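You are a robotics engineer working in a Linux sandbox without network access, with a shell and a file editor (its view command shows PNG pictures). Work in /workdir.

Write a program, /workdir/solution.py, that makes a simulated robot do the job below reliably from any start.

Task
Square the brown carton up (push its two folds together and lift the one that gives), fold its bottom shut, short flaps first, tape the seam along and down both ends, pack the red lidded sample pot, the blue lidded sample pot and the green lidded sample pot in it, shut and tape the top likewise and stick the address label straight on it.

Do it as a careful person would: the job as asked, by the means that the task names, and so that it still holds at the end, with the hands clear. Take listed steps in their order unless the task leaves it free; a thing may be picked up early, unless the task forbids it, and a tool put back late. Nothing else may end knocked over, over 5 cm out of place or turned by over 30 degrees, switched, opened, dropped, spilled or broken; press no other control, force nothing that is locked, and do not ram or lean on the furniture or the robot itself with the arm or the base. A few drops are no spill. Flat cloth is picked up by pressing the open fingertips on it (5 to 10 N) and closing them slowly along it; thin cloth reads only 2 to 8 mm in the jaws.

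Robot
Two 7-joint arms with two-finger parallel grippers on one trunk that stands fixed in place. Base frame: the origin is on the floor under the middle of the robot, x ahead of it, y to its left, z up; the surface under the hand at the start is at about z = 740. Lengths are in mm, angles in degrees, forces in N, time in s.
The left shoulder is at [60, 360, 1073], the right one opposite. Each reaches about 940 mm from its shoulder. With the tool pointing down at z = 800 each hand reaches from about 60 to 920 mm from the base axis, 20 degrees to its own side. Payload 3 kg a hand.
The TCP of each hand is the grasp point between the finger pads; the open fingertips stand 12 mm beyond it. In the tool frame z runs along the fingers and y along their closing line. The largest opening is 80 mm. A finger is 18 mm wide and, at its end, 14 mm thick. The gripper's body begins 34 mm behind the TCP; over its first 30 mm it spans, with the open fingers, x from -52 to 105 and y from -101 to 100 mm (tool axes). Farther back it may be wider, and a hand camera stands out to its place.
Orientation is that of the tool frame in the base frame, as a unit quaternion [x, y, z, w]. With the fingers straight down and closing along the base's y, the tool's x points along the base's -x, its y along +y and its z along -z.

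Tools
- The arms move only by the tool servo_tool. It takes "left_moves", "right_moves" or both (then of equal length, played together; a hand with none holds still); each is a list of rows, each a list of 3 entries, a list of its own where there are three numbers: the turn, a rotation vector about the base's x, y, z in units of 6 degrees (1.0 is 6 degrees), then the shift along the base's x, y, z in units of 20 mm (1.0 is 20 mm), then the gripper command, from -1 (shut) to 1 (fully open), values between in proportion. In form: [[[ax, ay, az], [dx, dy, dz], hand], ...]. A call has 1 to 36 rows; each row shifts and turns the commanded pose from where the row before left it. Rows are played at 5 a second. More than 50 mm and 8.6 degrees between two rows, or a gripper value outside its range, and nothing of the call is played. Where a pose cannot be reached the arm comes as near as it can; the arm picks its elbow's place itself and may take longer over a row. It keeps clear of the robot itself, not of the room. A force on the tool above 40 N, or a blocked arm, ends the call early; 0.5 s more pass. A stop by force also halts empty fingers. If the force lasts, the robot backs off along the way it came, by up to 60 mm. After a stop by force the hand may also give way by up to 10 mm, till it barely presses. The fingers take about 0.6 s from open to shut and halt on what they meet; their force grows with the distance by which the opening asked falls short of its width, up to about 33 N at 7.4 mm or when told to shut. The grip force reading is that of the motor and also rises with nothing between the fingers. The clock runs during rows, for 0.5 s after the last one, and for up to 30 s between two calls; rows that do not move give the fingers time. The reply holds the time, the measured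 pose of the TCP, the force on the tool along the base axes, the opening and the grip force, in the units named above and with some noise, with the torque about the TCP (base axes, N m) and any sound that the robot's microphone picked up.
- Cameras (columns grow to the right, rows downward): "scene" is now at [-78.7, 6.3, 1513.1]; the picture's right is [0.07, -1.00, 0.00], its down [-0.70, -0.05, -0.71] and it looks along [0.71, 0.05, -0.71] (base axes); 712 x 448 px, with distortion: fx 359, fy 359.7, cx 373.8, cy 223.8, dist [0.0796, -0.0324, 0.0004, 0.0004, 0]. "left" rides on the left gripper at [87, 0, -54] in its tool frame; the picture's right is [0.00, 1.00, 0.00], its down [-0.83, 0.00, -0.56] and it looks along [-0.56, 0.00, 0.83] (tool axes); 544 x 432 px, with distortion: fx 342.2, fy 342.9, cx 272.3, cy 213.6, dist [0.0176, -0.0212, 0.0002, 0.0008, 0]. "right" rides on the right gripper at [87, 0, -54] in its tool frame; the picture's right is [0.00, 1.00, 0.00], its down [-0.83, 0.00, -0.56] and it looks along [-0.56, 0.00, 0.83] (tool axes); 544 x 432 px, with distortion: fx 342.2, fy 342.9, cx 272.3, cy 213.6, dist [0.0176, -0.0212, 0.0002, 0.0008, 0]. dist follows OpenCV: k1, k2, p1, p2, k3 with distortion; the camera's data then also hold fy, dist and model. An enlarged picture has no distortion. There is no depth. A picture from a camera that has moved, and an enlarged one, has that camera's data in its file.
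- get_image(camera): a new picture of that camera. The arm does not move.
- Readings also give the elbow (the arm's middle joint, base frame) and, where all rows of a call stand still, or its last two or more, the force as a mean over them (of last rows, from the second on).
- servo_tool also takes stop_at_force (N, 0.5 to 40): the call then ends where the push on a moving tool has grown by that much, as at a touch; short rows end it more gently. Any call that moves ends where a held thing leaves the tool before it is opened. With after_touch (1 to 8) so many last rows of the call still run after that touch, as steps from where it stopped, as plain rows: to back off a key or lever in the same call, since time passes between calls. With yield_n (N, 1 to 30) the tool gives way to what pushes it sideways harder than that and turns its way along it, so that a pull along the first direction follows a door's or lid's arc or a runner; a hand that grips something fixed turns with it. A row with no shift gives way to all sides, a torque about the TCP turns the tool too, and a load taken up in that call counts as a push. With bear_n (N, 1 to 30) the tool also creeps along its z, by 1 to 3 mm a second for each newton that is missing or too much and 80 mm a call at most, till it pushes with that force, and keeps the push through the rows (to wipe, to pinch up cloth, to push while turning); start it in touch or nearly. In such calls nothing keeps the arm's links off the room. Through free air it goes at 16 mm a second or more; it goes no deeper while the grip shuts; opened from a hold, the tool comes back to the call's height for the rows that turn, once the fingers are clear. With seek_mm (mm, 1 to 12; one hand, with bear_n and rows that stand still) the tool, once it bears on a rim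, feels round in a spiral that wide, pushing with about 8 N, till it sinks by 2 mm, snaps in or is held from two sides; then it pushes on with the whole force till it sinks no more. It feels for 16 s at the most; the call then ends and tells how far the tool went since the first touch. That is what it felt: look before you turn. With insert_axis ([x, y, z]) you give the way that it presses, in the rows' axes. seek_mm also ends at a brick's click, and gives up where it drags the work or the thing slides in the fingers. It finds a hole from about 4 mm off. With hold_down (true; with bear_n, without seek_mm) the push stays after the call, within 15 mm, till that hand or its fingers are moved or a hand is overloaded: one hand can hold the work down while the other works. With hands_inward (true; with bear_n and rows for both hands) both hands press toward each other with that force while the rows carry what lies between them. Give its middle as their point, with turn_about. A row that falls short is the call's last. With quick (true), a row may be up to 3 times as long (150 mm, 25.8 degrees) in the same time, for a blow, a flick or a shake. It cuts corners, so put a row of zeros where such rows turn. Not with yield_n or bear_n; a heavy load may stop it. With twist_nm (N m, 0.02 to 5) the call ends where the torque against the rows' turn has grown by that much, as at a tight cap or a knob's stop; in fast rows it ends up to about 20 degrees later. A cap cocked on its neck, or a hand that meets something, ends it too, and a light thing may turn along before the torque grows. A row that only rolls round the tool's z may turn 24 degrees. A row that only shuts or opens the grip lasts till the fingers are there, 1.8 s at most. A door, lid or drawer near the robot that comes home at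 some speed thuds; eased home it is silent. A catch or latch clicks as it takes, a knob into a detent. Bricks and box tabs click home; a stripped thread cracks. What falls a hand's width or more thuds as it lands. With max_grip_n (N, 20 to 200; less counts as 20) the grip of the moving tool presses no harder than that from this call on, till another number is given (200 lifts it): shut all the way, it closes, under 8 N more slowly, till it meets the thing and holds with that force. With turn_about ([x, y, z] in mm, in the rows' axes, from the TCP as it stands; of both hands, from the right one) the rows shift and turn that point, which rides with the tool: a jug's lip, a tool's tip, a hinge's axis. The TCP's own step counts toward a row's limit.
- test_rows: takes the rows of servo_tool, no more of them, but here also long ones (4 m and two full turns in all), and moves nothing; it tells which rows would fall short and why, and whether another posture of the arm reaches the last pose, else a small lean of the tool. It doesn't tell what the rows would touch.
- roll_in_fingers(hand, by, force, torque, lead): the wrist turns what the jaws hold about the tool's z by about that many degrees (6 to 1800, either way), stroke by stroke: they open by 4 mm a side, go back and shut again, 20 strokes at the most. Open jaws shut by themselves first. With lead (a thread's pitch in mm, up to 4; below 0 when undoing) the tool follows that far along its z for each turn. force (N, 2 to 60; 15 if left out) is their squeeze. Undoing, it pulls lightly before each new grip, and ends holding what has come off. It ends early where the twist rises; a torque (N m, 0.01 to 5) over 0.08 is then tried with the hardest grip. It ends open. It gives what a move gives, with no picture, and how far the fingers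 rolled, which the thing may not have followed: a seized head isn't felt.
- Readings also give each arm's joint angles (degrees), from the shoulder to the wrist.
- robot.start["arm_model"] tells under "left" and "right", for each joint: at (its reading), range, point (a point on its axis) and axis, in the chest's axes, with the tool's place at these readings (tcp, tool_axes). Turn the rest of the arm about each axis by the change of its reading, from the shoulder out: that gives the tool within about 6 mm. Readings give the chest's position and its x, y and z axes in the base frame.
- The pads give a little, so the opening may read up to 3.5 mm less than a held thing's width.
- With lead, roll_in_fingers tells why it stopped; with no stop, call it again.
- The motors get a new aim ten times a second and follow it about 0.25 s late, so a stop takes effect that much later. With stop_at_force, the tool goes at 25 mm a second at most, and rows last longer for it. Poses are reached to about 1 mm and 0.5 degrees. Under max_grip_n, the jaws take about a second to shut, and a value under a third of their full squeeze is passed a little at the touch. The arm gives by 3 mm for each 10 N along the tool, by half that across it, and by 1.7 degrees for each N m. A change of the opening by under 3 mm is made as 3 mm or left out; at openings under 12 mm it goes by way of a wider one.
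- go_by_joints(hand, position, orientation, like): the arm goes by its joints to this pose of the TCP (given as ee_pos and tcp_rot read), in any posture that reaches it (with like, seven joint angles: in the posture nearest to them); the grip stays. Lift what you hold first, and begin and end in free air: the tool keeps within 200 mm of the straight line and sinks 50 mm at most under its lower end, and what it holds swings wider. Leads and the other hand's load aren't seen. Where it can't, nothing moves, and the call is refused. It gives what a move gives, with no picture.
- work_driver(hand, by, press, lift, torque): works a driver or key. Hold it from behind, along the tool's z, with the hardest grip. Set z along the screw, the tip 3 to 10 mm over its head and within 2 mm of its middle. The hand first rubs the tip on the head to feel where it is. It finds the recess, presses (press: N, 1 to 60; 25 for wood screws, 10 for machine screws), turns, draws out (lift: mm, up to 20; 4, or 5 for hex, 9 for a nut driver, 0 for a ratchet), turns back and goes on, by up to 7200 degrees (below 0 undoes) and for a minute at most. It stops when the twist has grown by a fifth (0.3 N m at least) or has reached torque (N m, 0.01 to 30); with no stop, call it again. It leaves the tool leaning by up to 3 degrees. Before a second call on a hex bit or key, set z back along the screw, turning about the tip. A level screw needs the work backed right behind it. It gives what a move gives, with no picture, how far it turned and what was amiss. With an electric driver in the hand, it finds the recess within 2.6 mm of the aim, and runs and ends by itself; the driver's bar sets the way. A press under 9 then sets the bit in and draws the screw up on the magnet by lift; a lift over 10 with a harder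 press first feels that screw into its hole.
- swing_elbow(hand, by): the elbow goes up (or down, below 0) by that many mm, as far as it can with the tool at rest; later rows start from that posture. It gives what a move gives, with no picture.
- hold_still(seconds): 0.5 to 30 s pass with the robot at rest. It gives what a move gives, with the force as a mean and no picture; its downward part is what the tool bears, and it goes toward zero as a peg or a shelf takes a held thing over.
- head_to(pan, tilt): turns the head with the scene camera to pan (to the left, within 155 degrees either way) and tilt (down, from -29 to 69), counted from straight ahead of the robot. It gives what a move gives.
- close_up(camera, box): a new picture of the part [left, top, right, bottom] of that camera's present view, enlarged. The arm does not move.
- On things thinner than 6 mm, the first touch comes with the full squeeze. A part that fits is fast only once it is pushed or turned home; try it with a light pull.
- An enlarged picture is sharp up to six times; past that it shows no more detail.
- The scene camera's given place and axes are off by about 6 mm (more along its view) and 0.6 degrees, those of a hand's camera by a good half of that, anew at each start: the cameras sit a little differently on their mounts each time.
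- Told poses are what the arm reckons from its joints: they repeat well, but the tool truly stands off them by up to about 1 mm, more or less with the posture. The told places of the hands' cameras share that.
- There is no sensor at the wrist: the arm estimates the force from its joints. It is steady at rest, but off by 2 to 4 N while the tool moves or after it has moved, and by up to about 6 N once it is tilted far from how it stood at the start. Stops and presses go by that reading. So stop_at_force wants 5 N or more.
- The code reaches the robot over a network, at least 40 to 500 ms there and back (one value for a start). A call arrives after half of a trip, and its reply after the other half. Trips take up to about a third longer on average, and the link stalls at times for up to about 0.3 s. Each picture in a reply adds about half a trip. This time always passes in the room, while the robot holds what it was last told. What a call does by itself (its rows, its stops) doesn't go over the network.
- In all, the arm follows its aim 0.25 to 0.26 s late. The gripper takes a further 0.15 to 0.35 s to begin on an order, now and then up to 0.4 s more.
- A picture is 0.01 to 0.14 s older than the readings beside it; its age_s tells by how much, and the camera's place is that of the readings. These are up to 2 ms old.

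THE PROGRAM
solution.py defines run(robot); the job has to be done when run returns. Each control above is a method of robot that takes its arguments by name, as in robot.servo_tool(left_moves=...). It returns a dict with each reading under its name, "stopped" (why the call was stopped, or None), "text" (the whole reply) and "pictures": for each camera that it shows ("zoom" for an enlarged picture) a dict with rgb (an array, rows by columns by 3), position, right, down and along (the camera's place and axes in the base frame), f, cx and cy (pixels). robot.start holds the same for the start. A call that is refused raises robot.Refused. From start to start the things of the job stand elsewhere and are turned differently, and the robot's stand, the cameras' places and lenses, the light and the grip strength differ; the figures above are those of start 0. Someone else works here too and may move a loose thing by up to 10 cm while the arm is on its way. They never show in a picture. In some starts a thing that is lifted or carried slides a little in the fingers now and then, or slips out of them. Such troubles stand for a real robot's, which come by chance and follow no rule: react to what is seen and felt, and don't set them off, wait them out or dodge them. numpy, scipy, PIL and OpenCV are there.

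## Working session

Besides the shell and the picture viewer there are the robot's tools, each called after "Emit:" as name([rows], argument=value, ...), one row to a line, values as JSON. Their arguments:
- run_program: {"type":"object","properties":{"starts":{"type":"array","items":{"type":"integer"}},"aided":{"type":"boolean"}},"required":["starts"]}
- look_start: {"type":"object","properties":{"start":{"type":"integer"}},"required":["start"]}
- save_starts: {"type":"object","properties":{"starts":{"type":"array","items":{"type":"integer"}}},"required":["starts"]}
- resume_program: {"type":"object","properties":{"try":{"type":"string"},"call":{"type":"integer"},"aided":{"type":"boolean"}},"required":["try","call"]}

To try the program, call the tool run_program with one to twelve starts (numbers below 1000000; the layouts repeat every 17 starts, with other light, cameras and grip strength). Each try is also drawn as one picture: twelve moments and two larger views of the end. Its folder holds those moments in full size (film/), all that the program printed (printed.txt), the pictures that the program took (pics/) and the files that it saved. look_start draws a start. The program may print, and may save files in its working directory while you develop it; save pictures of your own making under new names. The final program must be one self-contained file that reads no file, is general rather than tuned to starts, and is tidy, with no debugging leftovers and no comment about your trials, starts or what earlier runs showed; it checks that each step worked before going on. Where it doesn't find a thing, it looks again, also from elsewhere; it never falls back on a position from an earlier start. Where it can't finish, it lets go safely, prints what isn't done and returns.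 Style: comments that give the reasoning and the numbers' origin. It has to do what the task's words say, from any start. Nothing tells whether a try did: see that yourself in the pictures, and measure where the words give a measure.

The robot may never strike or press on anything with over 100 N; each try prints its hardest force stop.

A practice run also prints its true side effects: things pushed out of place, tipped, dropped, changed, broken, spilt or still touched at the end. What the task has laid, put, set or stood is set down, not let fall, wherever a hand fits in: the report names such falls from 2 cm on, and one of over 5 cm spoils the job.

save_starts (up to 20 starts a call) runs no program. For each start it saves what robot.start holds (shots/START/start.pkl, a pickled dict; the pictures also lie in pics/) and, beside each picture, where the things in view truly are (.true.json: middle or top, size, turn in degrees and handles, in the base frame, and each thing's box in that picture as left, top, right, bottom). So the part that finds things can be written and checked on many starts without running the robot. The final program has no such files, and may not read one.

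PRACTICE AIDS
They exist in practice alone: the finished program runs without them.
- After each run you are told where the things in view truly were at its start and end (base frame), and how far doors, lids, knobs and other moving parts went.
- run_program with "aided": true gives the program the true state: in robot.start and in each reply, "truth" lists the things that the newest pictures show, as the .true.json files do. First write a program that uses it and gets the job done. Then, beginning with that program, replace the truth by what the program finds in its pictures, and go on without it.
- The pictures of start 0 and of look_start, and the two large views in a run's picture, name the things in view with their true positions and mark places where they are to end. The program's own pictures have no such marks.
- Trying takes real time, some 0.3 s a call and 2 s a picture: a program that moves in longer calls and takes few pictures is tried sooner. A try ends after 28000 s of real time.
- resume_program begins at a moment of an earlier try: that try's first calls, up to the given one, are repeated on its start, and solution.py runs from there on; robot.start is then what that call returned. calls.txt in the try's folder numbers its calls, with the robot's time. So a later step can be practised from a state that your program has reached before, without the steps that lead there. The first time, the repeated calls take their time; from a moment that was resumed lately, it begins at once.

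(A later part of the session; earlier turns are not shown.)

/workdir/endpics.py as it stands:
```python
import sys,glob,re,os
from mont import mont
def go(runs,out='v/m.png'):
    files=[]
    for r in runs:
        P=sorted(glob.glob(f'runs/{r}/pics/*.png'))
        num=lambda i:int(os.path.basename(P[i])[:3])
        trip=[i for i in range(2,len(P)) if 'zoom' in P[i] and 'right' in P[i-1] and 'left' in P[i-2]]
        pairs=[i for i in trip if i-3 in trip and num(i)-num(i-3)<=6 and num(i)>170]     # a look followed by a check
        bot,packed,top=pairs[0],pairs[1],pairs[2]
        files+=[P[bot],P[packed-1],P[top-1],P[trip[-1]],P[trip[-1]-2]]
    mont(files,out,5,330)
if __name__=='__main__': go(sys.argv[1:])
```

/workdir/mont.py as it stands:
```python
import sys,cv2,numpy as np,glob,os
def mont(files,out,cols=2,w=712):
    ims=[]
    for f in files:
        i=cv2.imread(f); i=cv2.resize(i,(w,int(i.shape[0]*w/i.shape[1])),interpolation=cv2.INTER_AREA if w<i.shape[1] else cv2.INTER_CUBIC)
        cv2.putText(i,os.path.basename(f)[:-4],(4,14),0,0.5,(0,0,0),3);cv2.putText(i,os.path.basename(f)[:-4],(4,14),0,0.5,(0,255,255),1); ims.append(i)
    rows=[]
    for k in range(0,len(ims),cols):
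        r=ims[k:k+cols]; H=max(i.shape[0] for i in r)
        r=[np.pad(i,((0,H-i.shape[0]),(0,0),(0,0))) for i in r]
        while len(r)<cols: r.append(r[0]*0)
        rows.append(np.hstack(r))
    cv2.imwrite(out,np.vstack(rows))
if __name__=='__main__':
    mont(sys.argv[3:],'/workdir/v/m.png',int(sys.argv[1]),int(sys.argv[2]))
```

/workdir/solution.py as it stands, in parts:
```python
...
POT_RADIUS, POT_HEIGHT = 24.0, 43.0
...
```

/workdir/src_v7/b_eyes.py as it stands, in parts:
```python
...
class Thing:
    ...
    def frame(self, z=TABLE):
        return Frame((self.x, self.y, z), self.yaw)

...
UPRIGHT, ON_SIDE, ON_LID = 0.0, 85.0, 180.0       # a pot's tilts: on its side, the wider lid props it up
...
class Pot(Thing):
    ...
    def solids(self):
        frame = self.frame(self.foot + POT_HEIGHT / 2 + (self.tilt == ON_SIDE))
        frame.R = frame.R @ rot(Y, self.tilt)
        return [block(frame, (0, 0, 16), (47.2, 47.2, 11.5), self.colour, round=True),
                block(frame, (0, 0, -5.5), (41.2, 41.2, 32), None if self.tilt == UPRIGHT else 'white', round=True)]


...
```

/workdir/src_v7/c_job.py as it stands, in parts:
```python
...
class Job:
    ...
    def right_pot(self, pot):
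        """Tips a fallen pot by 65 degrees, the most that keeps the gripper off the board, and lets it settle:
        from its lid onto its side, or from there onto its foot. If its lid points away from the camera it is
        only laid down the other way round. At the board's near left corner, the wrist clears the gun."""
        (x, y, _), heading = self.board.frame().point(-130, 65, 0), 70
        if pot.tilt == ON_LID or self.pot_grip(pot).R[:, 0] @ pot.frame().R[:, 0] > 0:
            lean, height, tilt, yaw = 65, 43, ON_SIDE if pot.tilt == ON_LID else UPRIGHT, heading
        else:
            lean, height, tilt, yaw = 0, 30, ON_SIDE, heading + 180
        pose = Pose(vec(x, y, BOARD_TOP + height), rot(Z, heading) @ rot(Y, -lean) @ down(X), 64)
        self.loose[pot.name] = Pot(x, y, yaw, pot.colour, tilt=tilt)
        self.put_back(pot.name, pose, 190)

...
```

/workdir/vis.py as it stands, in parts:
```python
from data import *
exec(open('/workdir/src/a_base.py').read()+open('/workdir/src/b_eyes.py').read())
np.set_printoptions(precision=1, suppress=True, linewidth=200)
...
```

```bash
cd /workdir && grep -n "^POT_\|POT_HEIGHT *=\|POT_GRIP *=\|POT_RADIUS *=" solution.py; sed -n 1,120p solution.py
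```

```text
29:POT_RADIUS, POT_HEIGHT = 24.0, 43.0
841:POT_SLOTS = {'red': (42, -38, -17.5, -22, 20), 'blue': (47, 22, 33.5, -21, 14), 'green': (-48, 0, -28, 17, 19)}
842:POT_GRIP = POT_HEIGHT + TIP - 10.5        # the TCP over the pot's foot: the fingertips reach 10.5 mm down the lid
"""Squares a flat carton, tapes its bottom, packs three pots, tapes its top and labels it.

Lengths are in mm, angles in degrees, forces in N.
"""
from collections import namedtuple
from contextlib import suppress
from dataclasses import dataclass, replace
from functools import cached_property, lru_cache
from itertools import product

import cv2
import numpy as np
from scipy.spatial.transform import Rotation

X, Y, Z = np.eye(3)
SIDE = {'left': 1, 'right': -1}      # sign of y on each hand's own side

TABLE = 740.0
BOARD_TOP = TABLE + 8

# The carton, as measured: inside length and width, card thickness, flap height, and the distance
# of the flaps' creases from the middle of the walls (the short flaps fold in under the long ones).
LENGTH, WIDTH, CARD, FLAP = 200.0, 140.0, 3.5, 70.0
LONG_CREASE, SHORT_CREASE = 55.5, 51.75
HALF_L, HALF_W = (LENGTH + CARD) / 2, (WIDTH + CARD) / 2      # from the axis to the creases
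CREASE_Z = {'flaps': TABLE + 71 + 2 * LONG_CREASE, 'bottom': TABLE + CARD / 2 + 2 * LONG_CREASE}
FLAT_LEFT, FLAT_RIGHT = -101.0, 241.0     # the flat carton's folds, from the middle of its lower wall

POT_RADIUS, POT_HEIGHT = 24.0, 43.0
HANDLE_HEIGHT = 29.0                      # of the middle of the tape gun's handle where it lies
FEEDER_TOP = BOARD_TOP + 75
LABEL_LENGTH, LABEL_WIDTH, TAPE_WIDTH = 100.0, 76.0, 48.0

# The gripper: the fingertips stand TIP beyond the TCP and are 2 * FINGER wide and THICK thick.
TIP, FINGER, THICK = 12.5, 9.0, 14.0
CAMERA_AT = np.array([87.0, 0, -54])
STIFFNESS = 2.1         # N a millimetre, of a hand and the carton that it presses on


class Failed(Exception):
    """A step did not go as planned."""


class OutOfReach(Failed):
    """A joint came to its end on the way."""


def require(condition, trouble):
    if not condition:
        raise Failed(trouble)


# ---------------------------------------------------------------------------------------- geometry

def vec(*values):
    return np.array(values, float)


def unit(v):
    return np.asarray(v, float) / np.linalg.norm(v)


def cosd(angle):
    return np.cos(np.radians(angle))


def sind(angle):
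    return np.sin(np.radians(angle))


def rot(axis, angle):
    return Rotation.from_rotvec(np.radians(angle) * axis).as_matrix()


def turn_of(R):
    """Rotation vector in degrees."""
    return np.degrees(Rotation.from_matrix(R).as_rotvec())


def nearest(angle, wanted, period):
    """The angle, changed by whole periods to lie as near as it can to the wanted one."""
    return wanted + (angle - wanted + period / 2) % period - period / 2


def steps(first, last, step):
    return np.linspace(first, last, max(2, int(np.ceil(abs(last - first) / step)) + 1))


def down(camera):
    """Fingers straight down, with the hand camera (the tool's x) on the given level side."""
    return np.column_stack([camera, np.cross(-Z, camera), -Z])


def leaning(side, angle, camera):
    """As down(), with the wrist leaning to the left (side 1) or right (side -1)."""
    return rot(X, -side * angle) @ down(camera)


DOWN = down(-X)

# A waypoint of the TCP; what is left out stays as it was.
Pose = namedtuple('Pose', 'p R gap', defaults=(None, None, None))


class Frame:
    """Axes that stand on the table, turned by yaw about the vertical."""

    def __init__(self, origin, yaw):
        self.origin, self.R = np.asarray(origin, float), rot(Z, yaw)

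    def point(self, x, y, z):
        return self.origin + self.R @ vec(x, y, z)

    def local(self, point):
        return self.R.T @ (point - self.origin)

    def tips(self, at, R, gap, x=0.0, y=0.0):
        """The pose that brings the point (x, y) of the fingertips' plane to a place in this frame."""
        R = self.R @ R
        return Pose(self.point(*at) - R @ vec(x, y, TIP), R, gap)
```

```bash
cd /workdir && python3 - <<'P'
import re
def sub(f,a,b):
    s=open(f).read(); assert s.count(a)==1,(f,a); open(f,'w').write(s.replace(a,b))
sub('src/b_eyes.py',"frame = self.frame(self.foot + POT_HEIGHT / 2 + (self.tilt == ON_SIDE))\n","frame = self.frame(self.foot + POT_HEIGHT / 2 + (self.tilt == ON_SIDE))     # lying, it is 1 mm higher\n")
sub('src/c_job.py','''only laid down the other way round. At the board's near left corner, the wrist clears the gun."""''','''only laid down the other way round. At the board's near left corner, the wrist clears the gun.
        The heights are those of the TCP when the pot's lowest rim just reaches the board."""''')
P
./mk final; awk 'length>120' solution.py; diff solution.py solution_v7.py; cp solution.py solution_v7.py; rm -rf src_v7; cp -r src src_v7; free -m
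```

```text
371c371
<         frame = self.frame(self.foot + POT_HEIGHT / 2 + (self.tilt == ON_SIDE))     # lying, it is 1 mm higher
---
>         frame = self.frame(self.foot + POT_HEIGHT / 2 + (self.tilt == ON_SIDE))
1662,1663c1662
<         only laid down the other way round. At the board's near left corner, the wrist clears the gun.
<         The heights are those of the TCP when the pot's lowest rim just reaches the board."""
---
>         only laid down the other way round. At the board's near left corner, the wrist clears the gun."""
               total        used        free      shared  buff/cache   available
Mem:            3984         413        3212          13         613        3571
Swap:              0           0           0
```

Emit:
run_program(starts=[125,126,127,128,129,130,131,132,133,134])

```text
start 125: the program ran to its end; ended at 918 s after 369 calls; force stops 0; side effects: none; picture: runs/147_start125/film.png
truly, at the start (base frame, mm): brown carton middle [690.0, 52.0, 742.0], turned -93.0 degrees; red lidded sample pot middle [574.0, -245.0, 770.0], turned -87.0 degrees; brown carton inside top [641.0, 54.0, 813.0], turned -93.0 degrees; blue lidded sample pot middle [654.0, -240.0, 770.0], turned -87.0 degrees; green lidded sample pot middle [734.0, -236.0, 770.0], turned -87.0 degrees; address label middle [723.0, 316.0, 823.0], turned -128.0 degrees; red tape gun middle [699.0, -362.0, 777.0], turned 3.0 degrees; sample board middle [704.0, -322.0, 744.0], turned -87.0 degrees; brown carton right wall middle [682.0, -118.0, 744.0], turned to 2.0 degrees (shut 90.0, open 0.0); brown carton right bottom flap middle [595.0, -114.0, 744.0], turned to -0.0 degrees (shut 90.0, open 0.0); brown carton back wall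 middle [684.0, -88.0, 751.0], turned to 178.0 degrees (shut 90.0, open 0.0); brown carton back bottom flap middle [593.0, -83.0, 751.0], turned to 0.0 degrees (shut 90.0, open 0.0); brown carton right top flap middle [770.0, -122.0, 744.0], turned to -0.0 degrees (shut 90.0, open 0.0); brown carton back top flap middle [775.0, -92.0, 751.0], turned to 0.0 degrees (shut 90.0, open 0.0); brown carton left bottom flap middle [605.0, 86.0, 748.0], turned to 0.0 degrees (shut 90.0, open 0.0); label feeder middle [749.0, 296.0, 785.0], turned -128.0 degrees
truly, at the end (base frame, mm): brown carton middle [660.0, -94.0, 797.0], turned 178.0 degrees; address label middle [658.0, 9.0, 855.0], turned -92.0 degrees; red tape gun middle [700.0, -363.0, 777.0], turned 3.0 degrees; label feeder middle [750.0, 295.0, 785.0], turned -128.0 degrees; sample board middle [705.0, -322.0, 744.0], turned -87.0 degrees; brown carton front top flap middle [661.0, -58.0, 853.0], turned to 90.2 degrees (shut 90.0, open 0.0); label board middle [738.0, 305.0, 744.0], turned -128.0 degrees; brown carton right top flap middle [593.0, -18.0, 849.0], turned to 89.9 degrees (shut 90.0, open 0.0); brown carton left top flap middle [725.0, -26.0, 849.0], turned to 89.9 degrees (shut 90.0, open 0.0); brown carton right wall middle [557.0, -19.0, 797.0], turned to 87.2 degrees (shut 90.0, open 0.0); brown carton back top flap middle [657.0, 14.0, 853.0], turned to 90.3 degrees (shut 90.0, open 0.0); brown carton back wall middle [658.0, 50.0, 797.0], turned to 92.8 degrees (shut 90.0, open 0.0)
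truly, parts that move: brown carton right wall turns from 90 (shut) to 0 (open) degrees: 2 at the start, 2 to 135 on the way, 87.2 at the end; brown carton right bottom flap turns from 90 (shut) to 0 (open) degrees: -0 at the start, -0 to 172 on the way, 89.7 at the end; brown carton back wall turns from 90 (shut) to 0 (open) degrees: 178 at the start, 45 to 178 on the way, 92.8 at the end; brown carton back bottom flap turns from 90 (shut) to 0 (open) degrees: 0 at the start, 0 to 90.4 on the way, 90 at the end; brown carton right top flap turns from 90 (shut) to 0 (open) degrees: -0 at the start, -108.3 to 135.9 on the way, 89.9 at the end; brown carton back top flap turns from 90 (shut) to 0 (open) degrees: 0 at the start, -125.6 to 90.4 on the way, 90.3 at the end; brown carton left bottom flap turns from 90 (shut) to 0 (open) degrees: 0 at the start, 0 to 172 on the way, 89.7 at the end; brown carton left wall turns from 90 (shut) to 0 (open) degrees: 2 at the start, 2 to 135 on the way, 87.2 at the end
The tape lies within 0 mm of the seam.
The tape lies within 0 mm of the seam.
The label lies 0 degrees off the line of the carton.
Done.

start 126: the program ran to its end; ended at 1036 s after 374 calls; force stops 0; side effects: none; picture: runs/147_start126/film.png
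truly, at the start (base frame, mm): brown carton middle [726.0, 122.0, 742.0], turned -110.0 degrees; red lidded sample pot middle [592.0, -167.0, 770.0], turned -96.0 degrees; brown carton inside top [680.0, 138.0, 813.0], turned -110.0 degrees; blue lidded sample pot middle [672.0, -175.0, 770.0], turned -96.0 degrees; green lidded sample pot middle [751.0, -182.0, 770.0], turned -96.0 degrees; address label middle [698.0, 365.0, 823.0], turned -72.0 degrees; brown carton left bottom flap middle [654.0, 180.0, 748.0], turned to 0.0 degrees (shut 90.0, open 0.0); brown carton front bottom flap middle [640.0, 152.0, 742.0], turned to 0.0 degrees (shut 90.0, open 0.0); brown carton back bottom flap middle [593.0, 21.0, 751.0], turned to 0.0 degrees (shut 90.0, open 0.0); label feeder middle [729.0, 375.0, 785.0], turned -72.0 degrees; brown carton right bottom flap middle [587.0, -9.0, 744.0], turned to -0.0 degrees (shut 90.0, open 0.0); label board middle [714.0, 370.0, 744.0], turned -72.0 degrees; brown carton left wall middle [736.0, 150.0, 748.0], turned to 2.0 degrees (shut 90.0, open 0.0); red tape gun middle [698.0, -302.0, 777.0], turned -5.0 degrees; brown carton right wall middle [669.0, -39.0, 744.0], turned to 2.0 degrees (shut 90.0, open 0.0); sample board middle [708.0, -263.0, 744.0], turned -96.0 degrees
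truly, at the end (base frame, mm): brown carton middle [648.0, -12.0, 797.0], turned 170.0 degrees; address label middle [661.0, 87.0, 855.0], turned -101.0 degrees; label feeder middle [729.0, 375.0, 785.0], turned -72.0 degrees; red tape gun middle [694.0, -299.0, 777.0], turned -6.0 degrees; label board middle [714.0, 370.0, 744.0], turned -72.0 degrees; sample board middle [708.0, -264.0, 744.0], turned -96.0 degrees; brown carton back top flap middle [661.0, 95.0, 853.0], turned to 90.2 degrees (shut 90.0, open 0.0); brown carton right top flap middle [593.0, 72.0, 849.0], turned to 89.9 degrees (shut 90.0, open 0.0); brown carton back wall middle [667.0, 130.0, 797.0], turned to 92.8 degrees (shut 90.0, open 0.0); brown carton right wall middle [557.0, 77.0, 797.0], turned to 87.2 degrees (shut 90.0, open 0.0); brown carton front top flap middle [654.0, 23.0, 853.0], turned to 90.2 degrees (shut 90.0, open 0.0); brown carton left top flap middle [722.0, 45.0, 849.0], turned to 89.9 degrees (shut 90.0, open 0.0)
truly, parts that move: brown carton left bottom flap turns from 90 (shut) to 0 (open) degrees: 0 at the start, 0 to 172 on the way, 89.7 at the end; brown carton front bottom flap turns from 90 (shut) to 0 (open) degrees: 0 at the start, -0.1 to 90.4 on the way, 90 at the end; brown carton back bottom flap turns from 90 (shut) to 0 (open) degrees: 0 at the start, 0 to 90.4 on the way, 90 at the end; brown carton right bottom flap turns from 90 (shut) to 0 (open) degrees: -0 at the start, -0 to 172 on the way, 89.7 at the end; brown carton left wall turns from 90 (shut) to 0 (open) degrees: 2 at the start, 2 to 135 on the way, 87.2 at the end; brown carton right wall turns from 90 (shut) to 0 (open) degrees: 2 at the start, 2 to 135 on the way, 87.2 at the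 end; brown carton back wall turns from 90 (shut) to 0 (open) degrees: 178 at the start, 45 to 178 on the way, 92.8 at the end; brown carton right top flap turns from 90 (shut) to 0 (open) degrees: -0 at the start, -109.4 to 140.9 on the way, 89.9 at the end
The tape lies within 1 mm of the seam.
The tape lies within 1 mm of the seam.
The label lies 0 degrees off the line of the carton.
Done.

start 127: the program ran to its end; ended at 975 s after 372 calls; force stops 0; side effects: none; picture: runs/147_start127/film.png
truly, at the start (base frame, mm): brown carton middle [674.0, 63.0, 742.0], turned -93.0 degrees; red lidded sample pot middle [583.0, -229.0, 770.0], turned -91.0 degrees; brown carton inside top [625.0, 65.0, 813.0], turned -93.0 degrees; blue lidded sample pot middle [663.0, -230.0, 770.0], turned -91.0 degrees; green lidded sample pot middle [743.0, -231.0, 770.0], turned -91.0 degrees; address label middle [691.0, 291.0, 823.0], turned -55.0 degrees; brown carton left bottom flap middle [588.0, 97.0, 748.0], turned to 0.0 degrees (shut 90.0, open 0.0); brown carton left wall middle [676.0, 93.0, 748.0], turned to 2.0 degrees (shut 90.0, open 0.0); label feeder middle [718.0, 310.0, 785.0], turned -55.0 degrees; brown carton front bottom flap middle [583.0, 67.0, 742.0], turned to 0.0 degrees (shut 90.0, open 0.0); label board middle [705.0, 300.0, 744.0], turned -55.0 degrees; brown carton left top flap middle [763.0, 89.0, 748.0], turned to 0.0 degrees (shut 90.0, open 0.0); brown carton front top flap middle [766.0, 59.0, 742.0], turned to 0.0 degrees (shut 90.0, open 0.0); brown carton right bottom flap middle [579.0, -103.0, 744.0], turned to -0.0 degrees (shut 90.0, open 0.0); brown carton back bottom flap middle [577.0, -73.0,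 751.0], turned to 0.0 degrees (shut 90.0, open 0.0); brown carton back wall middle [668.0, -77.0, 751.0], turned to 178.0 degrees (shut 90.0, open 0.0)
truly, at the end (base frame, mm): brown carton middle [658.0, -80.0, 797.0], turned 177.0 degrees; address label middle [659.0, 23.0, 855.0], turned -94.0 degrees; label feeder middle [718.0, 310.0, 785.0], turned -54.0 degrees; red tape gun middle [699.0, -358.0, 777.0], turned 1.0 degrees; sample board middle [707.0, -316.0, 745.0], turned -91.0 degrees; label board middle [705.0, 301.0, 744.0], turned -55.0 degrees; brown carton front top flap middle [660.0, -44.0, 853.0], turned to 90.2 degrees (shut 90.0, open 0.0); brown carton right top flap middle [593.0, -3.0, 849.0], turned to 89.9 degrees (shut 90.0, open 0.0); brown carton left top flap middle [725.0, -14.0, 849.0], turned to 89.9 degrees (shut 90.0, open 0.0); brown carton back top flap middle [658.0, 28.0, 853.0], turned to 90.2 degrees (shut 90.0, open 0.0); brown carton right wall middle [557.0, -2.0, 797.0], turned to 87.2 degrees (shut 90.0, open 0.0); brown carton back wall middle [660.0, 64.0, 797.0], turned to 92.8 degrees (shut 90.0, open 0.0)
truly, parts that move: brown carton left bottom flap turns from 90 (shut) to 0 (open) degrees: 0 at the start, 0 to 172 on the way, 89.7 at the end; brown carton left wall turns from 90 (shut) to 0 (open) degrees: 2 at the start, 2 to 135 on the way, 87.2 at the end; brown carton front bottom flap turns from 90 (shut) to 0 (open) degrees: 0 at the start, 0 to 90.4 on the way, 90 at the end; brown carton left top flap turns from 90 (shut) to 0 (open) degrees: 0 at the start, -106.7 to 136.1 on the way, 89.9 at the end; brown carton front top flap turns from 90 (shut) to 0 (open) degrees: 0 at the start, -121.7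 to 90.3 on the way, 90.2 at the end; brown carton right bottom flap turns from 90 (shut) to 0 (open) degrees: -0 at the start, -0 to 172 on the way, 89.7 at the end; brown carton back bottom flap turns from 90 (shut) to 0 (open) degrees: 0 at the start, 0 to 90.4 on the way, 90 at the end; brown carton back wall turns from 90 (shut) to 0 (open) degrees: 178 at the start, 45 to 178 on the way, 92.8 at the end
The tape lies within 0 mm of the seam.
The tape lies within 1 mm of the seam.
The label lies 0 degrees off the line of the carton.
Done.

start 128: the program ran to its end; ended at 914 s after 374 calls; force stops 0; side effects: none; picture: runs/147_start128/film.png
truly, at the start (base frame, mm): brown carton middle [698.0, 63.0, 742.0], turned -86.0 degrees; red lidded sample pot middle [574.0, -222.0, 770.0], turned -86.0 degrees; brown carton inside top [648.0, 60.0, 813.0], turned -86.0 degrees; blue lidded sample pot middle [653.0, -217.0, 770.0], turned -86.0 degrees; green lidded sample pot middle [733.0, -212.0, 770.0], turned -86.0 degrees; address label middle [684.0, 302.0, 823.0], turned -88.0 degrees; label feeder middle [717.0, 303.0, 785.0], turned -88.0 degrees; brown carton left bottom flap middle [608.0, 88.0, 748.0], turned to 0.0 degrees (shut 90.0, open 0.0); label board middle [701.0, 303.0, 744.0], turned -88.0 degrees; brown carton front bottom flap middle [606.0, 58.0, 742.0], turned to 0.0 degrees (shut 90.0, open 0.0); brown carton left wall middle [696.0, 93.0, 748.0], turned to 2.0 degrees (shut 90.0, open 0.0); red tape gun middle [700.0, -339.0, 777.0], turned 4.0 degrees; brown carton right bottom flap middle [621.0, -112.0, 744.0], turned to -0.0 degrees (shut 90.0, open 0.0); sample board middle [704.0, -299.0, 744.0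], turned -86.0 degrees; brown carton back bottom flap middle [615.0, -82.0, 751.0], turned to 0.0 degrees (shut 90.0, open 0.0); brown carton right wall middle [708.0, -107.0, 744.0], turned to 2.0 degrees (shut 90.0, open 0.0)
truly, at the end (base frame, mm): brown carton middle [658.0, -72.0, 797.0], turned 177.0 degrees; address label middle [658.0, 31.0, 855.0], turned -94.0 degrees; label feeder middle [717.0, 303.0, 785.0], turned -88.0 degrees; red tape gun middle [697.0, -337.0, 777.0], turned 3.0 degrees; sample board middle [704.0, -300.0, 744.0], turned -87.0 degrees; label board middle [701.0, 303.0, 744.0], turned -88.0 degrees; brown carton front top flap middle [660.0, -37.0, 853.0], turned to 90.2 degrees (shut 90.0, open 0.0); brown carton right top flap middle [593.0, 5.0, 849.0], turned to 89.9 degrees (shut 90.0, open 0.0); brown carton back top flap middle [658.0, 36.0, 853.0], turned to 90.2 degrees (shut 90.0, open 0.0); brown carton back wall middle [660.0, 71.0, 797.0], turned to 92.8 degrees (shut 90.0, open 0.0); brown carton left top flap middle [725.0, -6.0, 849.0], turned to 89.9 degrees (shut 90.0, open 0.0); brown carton right wall middle [558.0, 5.0, 797.0], turned to 87.2 degrees (shut 90.0, open 0.0)
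truly, parts that move: brown carton left bottom flap turns from 90 (shut) to 0 (open) degrees: 0 at the start, 0 to 172 on the way, 89.7 at the end; brown carton front bottom flap turns from 90 (shut) to 0 (open) degrees: 0 at the start, 0 to 90.4 on the way, 90 at the end; brown carton left wall turns from 90 (shut) to 0 (open) degrees: 2 at the start, 2 to 135 on the way, 87.2 at the end; brown carton right bottom flap turns from 90 (shut) to 0 (open) degrees: -0 at the start, -0 to 172 on the way, 89.7 at the end; brown carton back bottom flap turns from 90 (shut) to 0 (open) degrees: 0 at the start, 0 to 90.4 on the way, 90 at the end; brown carton right wall turns from 90 (shut) to 0 (open) degrees: 2 at the start, 2 to 135 on the way, 87.2 at the end; brown carton back wall turns from 90 (shut) to 0 (open) degrees: 178 at the start, 45 to 178 on the way, 92.8 at the end; brown carton left top flap turns from 90 (shut) to 0 (open) degrees: 0 at the start, -108.1 to 135.5 on the way, 89.9 at the end
The tape lies within 1 mm of the seam.
The tape lies within 1 mm of the seam.
The label lies 0 degrees off the line of the carton.
Done.

start 129: the program ran to its end; ended at 962 s after 395 calls; force stops 1, the hardest at 40 N; side effects: none; picture: runs/147_start129/film.png
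truly, at the start (base frame, mm): brown carton middle [675.0, 57.0, 742.0], turned -92.0 degrees; red lidded sample pot middle [587.0, -212.0, 770.0], turned -92.0 degrees; brown carton inside top [626.0, 59.0, 813.0], turned -92.0 degrees; blue lidded sample pot middle [667.0, -215.0, 770.0], turned -92.0 degrees; green lidded sample pot middle [746.0, -218.0, 770.0], turned -92.0 degrees; address label middle [757.0, 294.0, 823.0], turned -97.0 degrees; label feeder middle [790.0, 290.0, 785.0], turned -97.0 degrees; brown carton left bottom flap middle [589.0, 90.0, 748.0], turned to 0.0 degrees (shut 90.0, open 0.0); label board middle [774.0, 292.0, 744.0], turned -97.0 degrees; brown carton left wall middle [676.0, 87.0, 748.0], turned to 2.0 degrees (shut 90.0, open 0.0); brown carton front bottom flap middle [584.0, 60.0, 742.0], turned to 0.0 degrees (shut 90.0, open 0.0); brown carton right bottom flap middle [583.0, -110.0, 744.0], turned to -0.0 degrees (shut 90.0, open 0.0); brown carton left top flap middle [764.0, 85.0, 748.0], turned to 0.0 degrees (shut 90.0, open 0.0); brown carton back bottom flap middle [580.0, -80.0, 751.0], turned to 0.0 degrees (shut 90.0, open 0.0); red tape gun middle [700.0, -341.0, 777.0], turned -2.0 degrees; sample board middle [708.0, -302.0, 744.0], turned -92.0 degrees
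truly, at the end (base frame, mm): brown carton middle [594.0, -55.0, 797.0], turned 172.0 degrees; blue lidded sample pot middle [655.0, 34.0, 769.0], turned -63.0 degrees; address label middle [757.0, 294.0, 823.0], turned -97.0 degrees; brown carton front top flap middle [598.0, -32.0, 880.0], turned to 40.8 degrees (shut 90.0, open 0.0); sample board middle [707.0, -303.0, 744.0], turned -93.0 degrees; brown carton back top flap middle [605.0, 66.0, 881.0], turned to 39.6 degrees (shut 90.0, open 0.0); label feeder middle [790.0, 290.0, 785.0], turned -97.0 degrees; label board middle [774.0, 292.0, 744.0], turned -97.0 degrees; brown carton back wall middle [608.0, 88.0, 797.0], turned to 92.8 degrees (shut 90.0, open 0.0); brown carton right top flap middle [536.0, 27.0, 850.0], turned to 88.4 degrees (shut 90.0, open 0.0); brown carton left top flap middle [667.0, 6.0, 850.0], turned to 88.4 degrees (shut 90.0, open 0.0)
truly, parts that move: brown carton left bottom flap turns from 90 (shut) to 0 (open) degrees: 0 at the start, 0 to 172 on the way, 89.7 at the end; brown carton left wall turns from 90 (shut) to 0 (open) degrees: 2 at the start, 2 to 135 on the way, 87.2 at the end; brown carton front bottom flap turns from 90 (shut) to 0 (open) degrees: 0 at the start, -0.2 to 90.4 on the way, 90.1 at the end; brown carton right bottom flap turns from 90 (shut) to 0 (open) degrees: -0 at the start, -0 to 172 on the way, 89.7 at the end; brown carton left top flap turns from 90 (shut) to 0 (open) degrees: 0 at the start, -106.7 to 137.7 on the way, 88.4 at the end; brown carton back bottom flap turns from 90 (shut) to 0 (open) degrees: 0 at the start, 0 to 90.4 on the way, 90.1 at the end; brown carton right wall turns from 90 (shut) to 0 (open) degrees: 2 at the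 start, 2 to 135 on the way, 87.2 at the end; brown carton back wall turns from 90 (shut) to 0 (open) degrees: 178 at the start, 45 to 178 on the way, 92.8 at the end
The tape lies within 1 mm of the seam.
Trying again: stopped in row 6 (right hand): the force on the tool passed its limit at 40 N (the readings are from after the stop); the commanded pose is now the measured one.
Trying again: the tape gun is not to be seen.
Stopped, as the tape gun is not to be seen. Not done: shut and tape the top; lay the label on; press the label down; push the carton back from the edge; leave the tape gun in its place.

start 130: the program ran to its end; ended at 944 s after 375 calls; force stops 0; side effects: none; picture: runs/147_start130/film.png
truly, at the start (base frame, mm): brown carton middle [705.0, 62.0, 742.0], turned -96.0 degrees; red lidded sample pot middle [589.0, -216.0, 770.0], turned -93.0 degrees; brown carton inside top [656.0, 66.0, 813.0], turned -96.0 degrees; blue lidded sample pot middle [669.0, -221.0, 770.0], turned -93.0 degrees; green lidded sample pot middle [749.0, -225.0, 770.0], turned -93.0 degrees; address label middle [675.0, 279.0, 823.0], turned -78.0 degrees; label feeder middle [707.0, 286.0, 785.0], turned -78.0 degrees; label board middle [691.0, 282.0, 744.0], turned -78.0 degrees; brown carton left bottom flap middle [621.0, 100.0, 748.0], turned to 0.0 degrees (shut 90.0, open 0.0); brown carton front bottom flap middle [614.0, 70.0, 742.0], turned to 0.0 degrees (shut 90.0, open 0.0); brown carton left wall middle [708.0, 92.0, 748.0], turned to 2.0 degrees (shut 90.0, open 0.0); brown carton left top flap middle [795.0, 83.0, 748.0], turned to 0.0 degrees (shut 90.0, open 0.0); brown carton right bottom flap middle [602.0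, -99.0, 744.0], turned to -0.0 degrees (shut 90.0, open 0.0); brown carton back bottom flap middle [601.0, -69.0, 751.0], turned to 0.0 degrees (shut 90.0, open 0.0); red tape gun middle [700.0, -347.0, 777.0], turned -3.0 degrees; brown carton front top flap middle [796.0, 53.0, 742.0], turned to 0.0 degrees (shut 90.0, open 0.0)
truly, at the end (base frame, mm): brown carton middle [656.0, -70.0, 797.0], turned 176.0 degrees; address label middle [658.0, 30.0, 855.0], turned -95.0 degrees; red tape gun middle [694.0, -347.0, 777.0], turned -4.0 degrees; label feeder middle [707.0, 286.0, 785.0], turned -78.0 degrees; sample board middle [708.0, -308.0, 744.0], turned -93.0 degrees; label board middle [692.0, 282.0, 744.0], turned -78.0 degrees; brown carton front top flap middle [659.0, -34.0, 853.0], turned to 90.2 degrees (shut 90.0, open 0.0); brown carton right top flap middle [593.0, 9.0, 849.0], turned to 89.9 degrees (shut 90.0, open 0.0); brown carton back top flap middle [658.0, 38.0, 853.0], turned to 90.3 degrees (shut 90.0, open 0.0); brown carton back wall middle [661.0, 74.0, 797.0], turned to 92.8 degrees (shut 90.0, open 0.0); brown carton left top flap middle [725.0, -4.0, 849.0], turned to 89.9 degrees (shut 90.0, open 0.0); brown carton right wall middle [557.0, 10.0, 797.0], turned to 87.2 degrees (shut 90.0, open 0.0)
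truly, parts that move: brown carton left bottom flap turns from 90 (shut) to 0 (open) degrees: 0 at the start, 0 to 172 on the way, 89.7 at the end; brown carton front bottom flap turns from 90 (shut) to 0 (open) degrees: 0 at the start, 0 to 90.4 on the way, 90 at the end; brown carton left wall turns from 90 (shut) to 0 (open) degrees: 2 at the start, 2 to 135 on the way, 87.2 at the end; brown carton left top flap turns from 90 (shut) to 0 (open) degrees: 0 at the start, -105.8 to 137.2 on the way, 89.9 at the end; brown carton right bottom flap turns from 90 (shut) to 0 (open) degrees: -0 at the start, -0 to 172 on the way, 89.7 at the end; brown carton back bottom flap turns from 90 (shut) to 0 (open) degrees: 0 at the start, 0 to 90.4 on the way, 90 at the end; brown carton front top flap turns from 90 (shut) to 0 (open) degrees: 0 at the start, -123.5 to 90.3 on the way, 90.2 at the end; brown carton right wall turns from 90 (shut) to 0 (open) degrees: 2 at the start, 2 to 135 on the way, 87.2 at the end
The tape lies within 1 mm of the seam.
The tape lies within 1 mm of the seam.
The label lies 0 degrees off the line of the carton.
Done.

start 131: the program ran to its end; ended at 1023 s after 378 calls; force stops 0; side effects: none; picture: runs/147_start131/film.png
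truly, at the start (base frame, mm): brown carton middle [693.0, 78.0, 742.0], turned -85.0 degrees; red lidded sample pot middle [580.0, -227.0, 770.0], turned -88.0 degrees; brown carton inside top [643.0, 73.0, 813.0], turned -85.0 degrees; blue lidded sample pot middle [660.0, -224.0, 770.0], turned -88.0 degrees; green lidded sample pot middle [739.0, -222.0, 770.0], turned -88.0 degrees; address label middle [728.0, 318.0, 823.0], turned -111.0 degrees; label feeder middle [758.0, 306.0, 785.0], turned -111.0 degrees; brown carton left bottom flap middle [603.0, 100.0, 748.0], turned to 0.0 degrees (shut 90.0, open 0.0); label board middle [743.0, 312.0, 744.0], turned -111.0 degrees; brown carton left wall middle [690.0, 108.0, 748.0], turned to 2.0 degrees (shut 90.0, open 0.0); brown carton front bottom flap middle [602.0, 70.0, 742.0], turned to 0.0 degrees (shut 90.0, open 0.0); brown carton left top flap middle [777.0, 115.0, 748.0], turned to 0.0 degrees (shut 90.0, open 0.0); brown carton back bottom flap middle [614.0, -70.0, 751.0], turned to 0.0 degrees (shut 90.0, open 0.0); brown carton front top flap middle [784.0, 86.0, 742.0], turned to 0.0 degrees (shut 90.0, open 0.0); brown carton back wall middle [705.0, -62.0, 751.0], turned to 178.0 degrees (shut 90.0, open 0.0); red tape gun middle [701.0, -348.0, 777.0], turned 2.0 degrees
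truly, at the end (base frame, mm): brown carton middle [659.0, -78.0, 797.0], turned 177.0 degrees; address label middle [659.0, 23.0, 855.0], turned -93.0 degrees; red tape gun middle [702.0, -352.0, 777.0], turned 0.0 degrees; label feeder middle [760.0, 305.0, 785.0], turned -111.0 degrees; sample board middle [708.0, -308.0, 745.0], turned -88.0 degrees; brown carton front top flap middle [661.0, -43.0, 853.0], turned to 90.2 degrees (shut 90.0, open 0.0); label board middle [745.0, 311.0, 744.0], turned -111.0 degrees; brown carton right top flap middle [593.0, -2.0, 849.0], turned to 90.0 degrees (shut 90.0, open 0.0); brown carton back top flap middle [657.0, 30.0, 853.0], turned to 90.3 degrees (shut 90.0, open 0.0); brown carton left top flap middle [725.0, -11.0, 849.0], turned to 89.9 degrees (shut 90.0, open 0.0); brown carton right wall middle [557.0, -2.0, 797.0], turned to 87.2 degrees (shut 90.0, open 0.0); brown carton back wall middle [659.0, 66.0, 797.0], turned to 92.8 degrees (shut 90.0, open 0.0)
truly, parts that move: brown carton left bottom flap turns from 90 (shut) to 0 (open) degrees: 0 at the start, 0 to 172 on the way, 89.7 at the end; brown carton left wall turns from 90 (shut) to 0 (open) degrees: 2 at the start, 2 to 135 on the way, 87.2 at the end; brown carton front bottom flap turns from 90 (shut) to 0 (open) degrees: 0 at the start, -0.2 to 90.4 on the way, 90 at the end; brown carton left top flap turns from 90 (shut) to 0 (open) degrees: 0 at the start, -107.8 to 135.4 on the way, 89.9 at the end; brown carton back bottom flap turns from 90 (shut) to 0 (open) degrees: 0 at the start, 0 to 90.4 on the way, 90 at the end; brown carton front top flap turns from 90 (shut) to 0 (open) degrees: 0 at the start, -125.9 to 90.3 on the way,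 90.2 at the end; brown carton back wall turns from 90 (shut) to 0 (open) degrees: 178 at the start, 45 to 178 on the way, 92.8 at the end; brown carton right bottom flap turns from 90 (shut) to 0 (open) degrees: -0 at the start, -0 to 172 on the way, 89.7 at the end
The tape lies within 1 mm of the seam.
Trying again: it found no way there; nothing moved.
The tape lies within 0 mm of the seam.
The label lies 0 degrees off the line of the carton.
Done.

start 132: the program ran to its end; ended at 951 s after 398 calls; force stops 0; side effects: none; picture: runs/147_start132/film.png
truly, at the start (base frame, mm): brown carton middle [675.0, 62.0, 742.0], turned -95.0 degrees; red lidded sample pot middle [572.0, -240.0, 770.0], turned -89.0 degrees; brown carton inside top [625.0, 66.0, 813.0], turned -95.0 degrees; blue lidded sample pot middle [652.0, -238.0, 770.0], turned -89.0 degrees; green lidded sample pot middle [732.0, -237.0, 770.0], turned -89.0 degrees; address label middle [715.0, 286.0, 823.0], turned -66.0 degrees; red tape gun middle [692.0, -362.0, 777.0], turned 1.0 degrees; sample board middle [698.0, -322.0, 744.0], turned -89.0 degrees; brown carton right wall middle [661.0, -108.0, 744.0], turned to 2.0 degrees (shut 90.0, open 0.0); brown carton right bottom flap middle [574.0, -100.0, 744.0], turned to -0.0 degrees (shut 90.0, open 0.0); label feeder middle [745.0, 300.0, 785.0], turned -66.0 degrees; brown carton back wall middle [663.0, -77.0, 751.0], turned to 178.0 degrees (shut 90.0, open 0.0); brown carton right top flap middle [748.0, -114.0, 744.0], turned to -0.0 degrees (shut 90.0, open 0.0); brown carton back bottom flap middle [572.0, -70.0, 751.0], turned to 0.0 degrees (shut 90.0, open 0.0); brown carton back top flap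 middle [754.0, -85.0, 751.0], turned to 0.0 degrees (shut 90.0, open 0.0); label board middle [730.0, 293.0, 744.0], turned -66.0 degrees
truly, at the end (base frame, mm): brown carton middle [659.0, -89.0, 797.0], turned 178.0 degrees; address label middle [658.0, 12.0, 855.0], turned -93.0 degrees; red tape gun middle [693.0, -362.0, 777.0], turned 0.0 degrees; label feeder middle [746.0, 300.0, 785.0], turned -65.0 degrees; sample board middle [698.0, -323.0, 744.0], turned -89.0 degrees; brown carton front top flap middle [661.0, -53.0, 853.0], turned to 90.2 degrees (shut 90.0, open 0.0); label board middle [731.0, 293.0, 744.0], turned -65.0 degrees; brown carton right top flap middle [592.0, -13.0, 849.0], turned to 89.9 degrees (shut 90.0, open 0.0); brown carton left top flap middle [725.0, -21.0, 849.0], turned to 89.9 degrees (shut 90.0, open 0.0); brown carton right wall middle [557.0, -13.0, 797.0], turned to 87.2 degrees (shut 90.0, open 0.0); brown carton back top flap middle [657.0, 19.0, 853.0], turned to 90.2 degrees (shut 90.0, open 0.0); brown carton back wall middle [658.0, 55.0, 797.0], turned to 92.8 degrees (shut 90.0, open 0.0)
truly, parts that move: brown carton right wall turns from 90 (shut) to 0 (open) degrees: 2 at the start, 2 to 135 on the way, 87.2 at the end; brown carton right bottom flap turns from 90 (shut) to 0 (open) degrees: -0 at the start, -0 to 172 on the way, 89.7 at the end; brown carton back wall turns from 90 (shut) to 0 (open) degrees: 178 at the start, 45 to 178 on the way, 92.8 at the end; brown carton right top flap turns from 90 (shut) to 0 (open) degrees: -0 at the start, -110.6 to 135.1 on the way, 89.9 at the end; brown carton back bottom flap turns from 90 (shut) to 0 (open) degrees: 0 at the start, 0 to 90.4 on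 the way, 90 at the end; brown carton back top flap turns from 90 (shut) to 0 (open) degrees: 0 at the start, -123 to 90.4 on the way, 90.2 at the end; brown carton left bottom flap turns from 90 (shut) to 0 (open) degrees: 0 at the start, 0 to 172 on the way, 89.7 at the end; brown carton left wall turns from 90 (shut) to 0 (open) degrees: 2 at the start, 2 to 135 on the way, 87.2 at the end
Trying again: the tape gun is not in the hand.
The tape lies within 0 mm of the seam.
Trying again: the red pot is not in the hand.
The tape lies within 0 mm of the seam.
The label lies 1 degrees off the line of the carton.
Done.

start 133: the program ran to its end; ended at 864 s after 372 calls; force stops 0; side effects: none; picture: runs/147_start133/film.png
truly, at the start (base frame, mm): brown carton middle [697.0, 70.0, 742.0], turned -97.0 degrees; red lidded sample pot middle [572.0, -253.0, 769.0], turned -90.0 degrees; brown carton inside top [648.0, 76.0, 813.0], turned -97.0 degrees; blue lidded sample pot middle [652.0, -253.0, 769.0], turned -90.0 degrees; green lidded sample pot middle [732.0, -254.0, 769.0], turned -90.0 degrees; address label middle [706.0, 328.0, 823.0], turned -80.0 degrees; red tape gun middle [690.0, -378.0, 777.0], turned 0.0 degrees; brown carton left bottom flap middle [615.0, 111.0, 748.0], turned to 0.0 degrees (shut 90.0, open 0.0); sample board middle [697.0, -339.0, 744.0], turned -90.0 degrees; brown carton front bottom flap middle [607.0, 81.0, 742.0], turned to 0.0 degrees (shut 90.0, open 0.0); brown carton left wall middle [701.0, 100.0, 748.0], turned to 2.0 degrees (shut 90.0, open 0.0); label feeder middle [738.0, 334.0, 785.0], turned -80.0 degrees; label board middle [723.0, 331.0, 744.0], turned -80.0 degrees; brown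 carton back bottom flap middle [589.0, -58.0, 751.0], turned to 0.0 degrees (shut 90.0, open 0.0); brown carton right bottom flap middle [589.0, -88.0, 744.0], turned to -0.0 degrees (shut 90.0, open 0.0); brown carton right wall middle [676.0, -99.0, 744.0], turned to 2.0 degrees (shut 90.0, open 0.0)
truly, at the end (base frame, mm): brown carton middle [659.0, -104.0, 797.0], turned 179.0 degrees; address label middle [658.0, -5.0, 855.0], turned -91.0 degrees; red tape gun middle [680.0, -379.0, 777.0], turned -1.0 degrees; label feeder middle [738.0, 334.0, 785.0], turned -80.0 degrees; brown carton front top flap middle [660.0, -69.0, 853.0], turned to 90.2 degrees (shut 90.0, open 0.0); sample board middle [696.0, -339.0, 744.0], turned -90.0 degrees; label board middle [722.0, 331.0, 744.0], turned -80.0 degrees; brown carton right top flap middle [592.0, -29.0, 849.0], turned to 89.9 degrees (shut 90.0, open 0.0); brown carton left top flap middle [724.0, -36.0, 849.0], turned to 89.9 degrees (shut 90.0, open 0.0); brown carton right wall middle [556.0, -30.0, 797.0], turned to 87.2 degrees (shut 90.0, open 0.0); brown carton back top flap middle [655.0, 4.0, 853.0], turned to 90.3 degrees (shut 90.0, open 0.0)
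truly, parts that move: brown carton left bottom flap turns from 90 (shut) to 0 (open) degrees: 0 at the start, 0 to 172 on the way, 89.7 at the end; brown carton front bottom flap turns from 90 (shut) to 0 (open) degrees: 0 at the start, -0.1 to 90.4 on the way, 90 at the end; brown carton left wall turns from 90 (shut) to 0 (open) degrees: 2 at the start, 2 to 135 on the way, 87.2 at the end; brown carton back bottom flap turns from 90 (shut) to 0 (open) degrees: 0 at the start, 0 to 90.4 on the way, 90 at the end; brown carton right bottom flap turns from 90 (shut) to 0 (open) degrees: -0 at the start, -0 to 172 on the way, 89.7 at the end; brown carton right wall turns from 90 (shut) to 0 (open) degrees: 2 at the start, 2 to 135 on the way, 87.2 at the end; brown carton back wall turns from 90 (shut) to 0 (open) degrees: 178 at the start, 45 to 178 on the way, 92.8 at the end; brown carton right top flap turns from 90 (shut) to 0 (open) degrees: -0 at the start, -110.4 to 141.4 on the way, 89.9 at the end
The tape lies within 0 mm of the seam.
The tape lies within 1 mm of the seam.
The label lies 0 degrees off the line of the carton.
Done.

start 134: the program ran to its end; ended at 965 s after 376 calls; force stops 0; side effects: none; picture: runs/147_start134/film.png
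truly, at the start (base frame, mm): brown carton middle [735.0, 50.0, 742.0], turned -86.0 degrees; red lidded sample pot middle [574.0, -250.0, 770.0], turned -85.0 degrees; brown carton inside top [686.0, 46.0, 813.0], turned -86.0 degrees; blue lidded sample pot middle [654.0, -243.0, 770.0], turned -85.0 degrees; green lidded sample pot middle [734.0, -236.0, 770.0], turned -85.0 degrees; address label middle [646.0, 283.0, 823.0], turned -94.0 degrees; label feeder middle [679.0, 281.0, 785.0], turned -94.0 degrees; brown carton left bottom flap middle [646.0, 73.0, 748.0], turned to 0.0 degrees (shut 90.0, open 0.0); brown carton right bottom flap middle [660.0, -126.0, 744.0], turned to -0.0 degrees (shut 90.0, open 0.0); brown carton back bottom flap middle [654.0, -96.0, 751.0], turned to 0.0 degrees (shut 90.0, open 0.0); label board middle [663.0, 282.0, 744.0], turned -94.0 degrees; brown carton front bottom flap middle [644.0, 43.0, 742.0], turned to 0.0 degrees (shut 90.0, open 0.0); sample board middle [706.0, -324.0, 744.0], turned -85.0 degrees; red tape gun middle [703.0, -364.0, 777.0], turned 5.0 degrees; brown carton left wall middle [733.0, 80.0, 748.0], turned to 2.0 degrees (shut 90.0, open 0.0); brown carton back wall middle [745.0, -90.0, 751.0], turned to 178.0 degrees (shut 90.0, open 0.0)
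truly, at the end (base frame, mm): brown carton middle [662.0, -100.0, 797.0], turned 179.0 degrees; address label middle [659.0, 4.0, 855.0], turned -91.0 degrees; label feeder middle [678.0, 281.0, 785.0], turned -94.0 degrees; red tape gun middle [693.0, -362.0, 777.0], turned 5.0 degrees; brown carton front top flap middle [663.0, -65.0, 853.0], turned to 90.2 degrees (shut 90.0, open 0.0); label board middle [663.0, 282.0, 744.0], turned -94.0 degrees; sample board middle [706.0, -324.0, 744.0], turned -85.0 degrees; brown carton right top flap middle [594.0, -26.0, 849.0], turned to 89.9 degrees (shut 90.0, open 0.0); brown carton left top flap middle [727.0, -32.0, 849.0], turned to 89.9 degrees (shut 90.0, open 0.0); brown carton right wall middle [559.0, -26.0, 797.0], turned to 87.3 degrees (shut 90.0, open 0.0); brown carton back top flap middle [658.0, 7.0, 853.0], turned to 90.2 degrees (shut 90.0, open 0.0)
truly, parts that move: brown carton left bottom flap turns from 90 (shut) to 0 (open) degrees: 0 at the start, 0 to 172 on the way, 89.7 at the end; brown carton right bottom flap turns from 90 (shut) to 0 (open) degrees: -0 at the start, -0 to 172 on the way, 89.7 at the end; brown carton back bottom flap turns from 90 (shut) to 0 (open) degrees: 0 at the start, 0 to 90.4 on the way, 90 at the end; brown carton front bottom flap turns from 90 (shut) to 0 (open) degrees: 0 at the start, 0 to 90.4 on the way, 90 at the end; brown carton left wall turns from 90 (shut) to 0 (open) degrees: 2 at the start, 2 to 135 on the way, 87.3 at the end; brown carton back wall turns from 90 (shut) to 0 (open) degrees: 178 at the start, 45 to 178 on the way, 92.7 at the end; brown carton right wall turns from 90 (shut) to 0 (open) degrees: 2 at the start, 2 to 135 on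 the way, 87.3 at the end; brown carton left top flap turns from 90 (shut) to 0 (open) degrees: 0 at the start, -107.1 to 136.2 on the way, 89.9 at the end
The tape lies within 0 mm of the seam.
The tape lies within 0 mm of the seam.
The label lies 0 degrees off the line of the carton.
Done.
```

```bash
cd /workdir && python3 endpics.py 147_start125 147_start126 147_start127 147_start128 147_start130 && cp v/m.png v/m1.png && python3 endpics.py 147_start131 147_start132 147_start133 147_start134 && cp v/m.png v/m2.png; cat runs/147_start129/printed.txt; tail -60 runs/147_start129/calls.txt | cut -c1-220
```

```text
The tape lies within 1 mm of the seam.
Trying again: stopped in row 6 (right hand): the force on the tool passed its limit at 40 N (the readings are from after the stop); the commanded pose is now the measured one.
Trying again: the tape gun is not to be seen.
Stopped, as the tape gun is not to be seen. Not done: shut and tape the top; lay the label on; press the label down; push the carton back from the edge; leave the tape gun in its place.
336 826.2 s get_image
337 835.0 s servo_tool
338 837.0 s servo_tool
339 837.4 s get_image
340 840.8 s servo_tool
341 842.7 s go_by_joints
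342 844.0 s servo_tool
343 844.3 s get_image
344 844.8 s close_up
345 848.1 s servo_tool
346 848.5 s get_image
347 849.2 s close_up
348 853.7 s servo_tool
349 854.0 s get_image
350 854.5 s close_up
351 857.5 s servo_tool
352 857.8 s get_image
353 858.3 s close_up
354 865.7 s servo_tool
355 868.1 s servo_tool
356 868.5 s get_image
357 869.0 s get_image
358 869.5 s close_up
359 885.5 s servo_tool
360 886.9 s servo_tool
361 890.1 s servo_tool
362 891.1 s servo_tool
363 894.0 s servo_tool
364 896.2 s servo_tool
365 896.5 s get_image
366 897.1 s close_up
367 899.5 s servo_tool
368 899.8 s get_image
369 907.1 s servo_tool
370 908.5 s servo_tool
371 912.6 s servo_tool
372 914.6 s servo_tool
373 916.1 s servo_tool
374 918.8 s servo_tool
375 919.2 s get_image
376 919.8 s close_up
377 922.2 s servo_tool
378 922.5 s get_image
379 931.5 s servo_tool
380 934.2 s servo_tool
381 934.6 s get_image
382 938.8 s servo_tool
383 940.0 s servo_tool
384 940.4 s get_image
385 940.9 s close_up
386 944.2 s servo_tool
387 944.6 s get_image
388 945.1 s close_up
389 949.5 s servo_tool
390 949.8 s get_image
391 950.4 s close_up
392 953.4 s servo_tool
393 953.7 s get_image
394 954.3 s close_up
395 961.5 s servo_tool
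```

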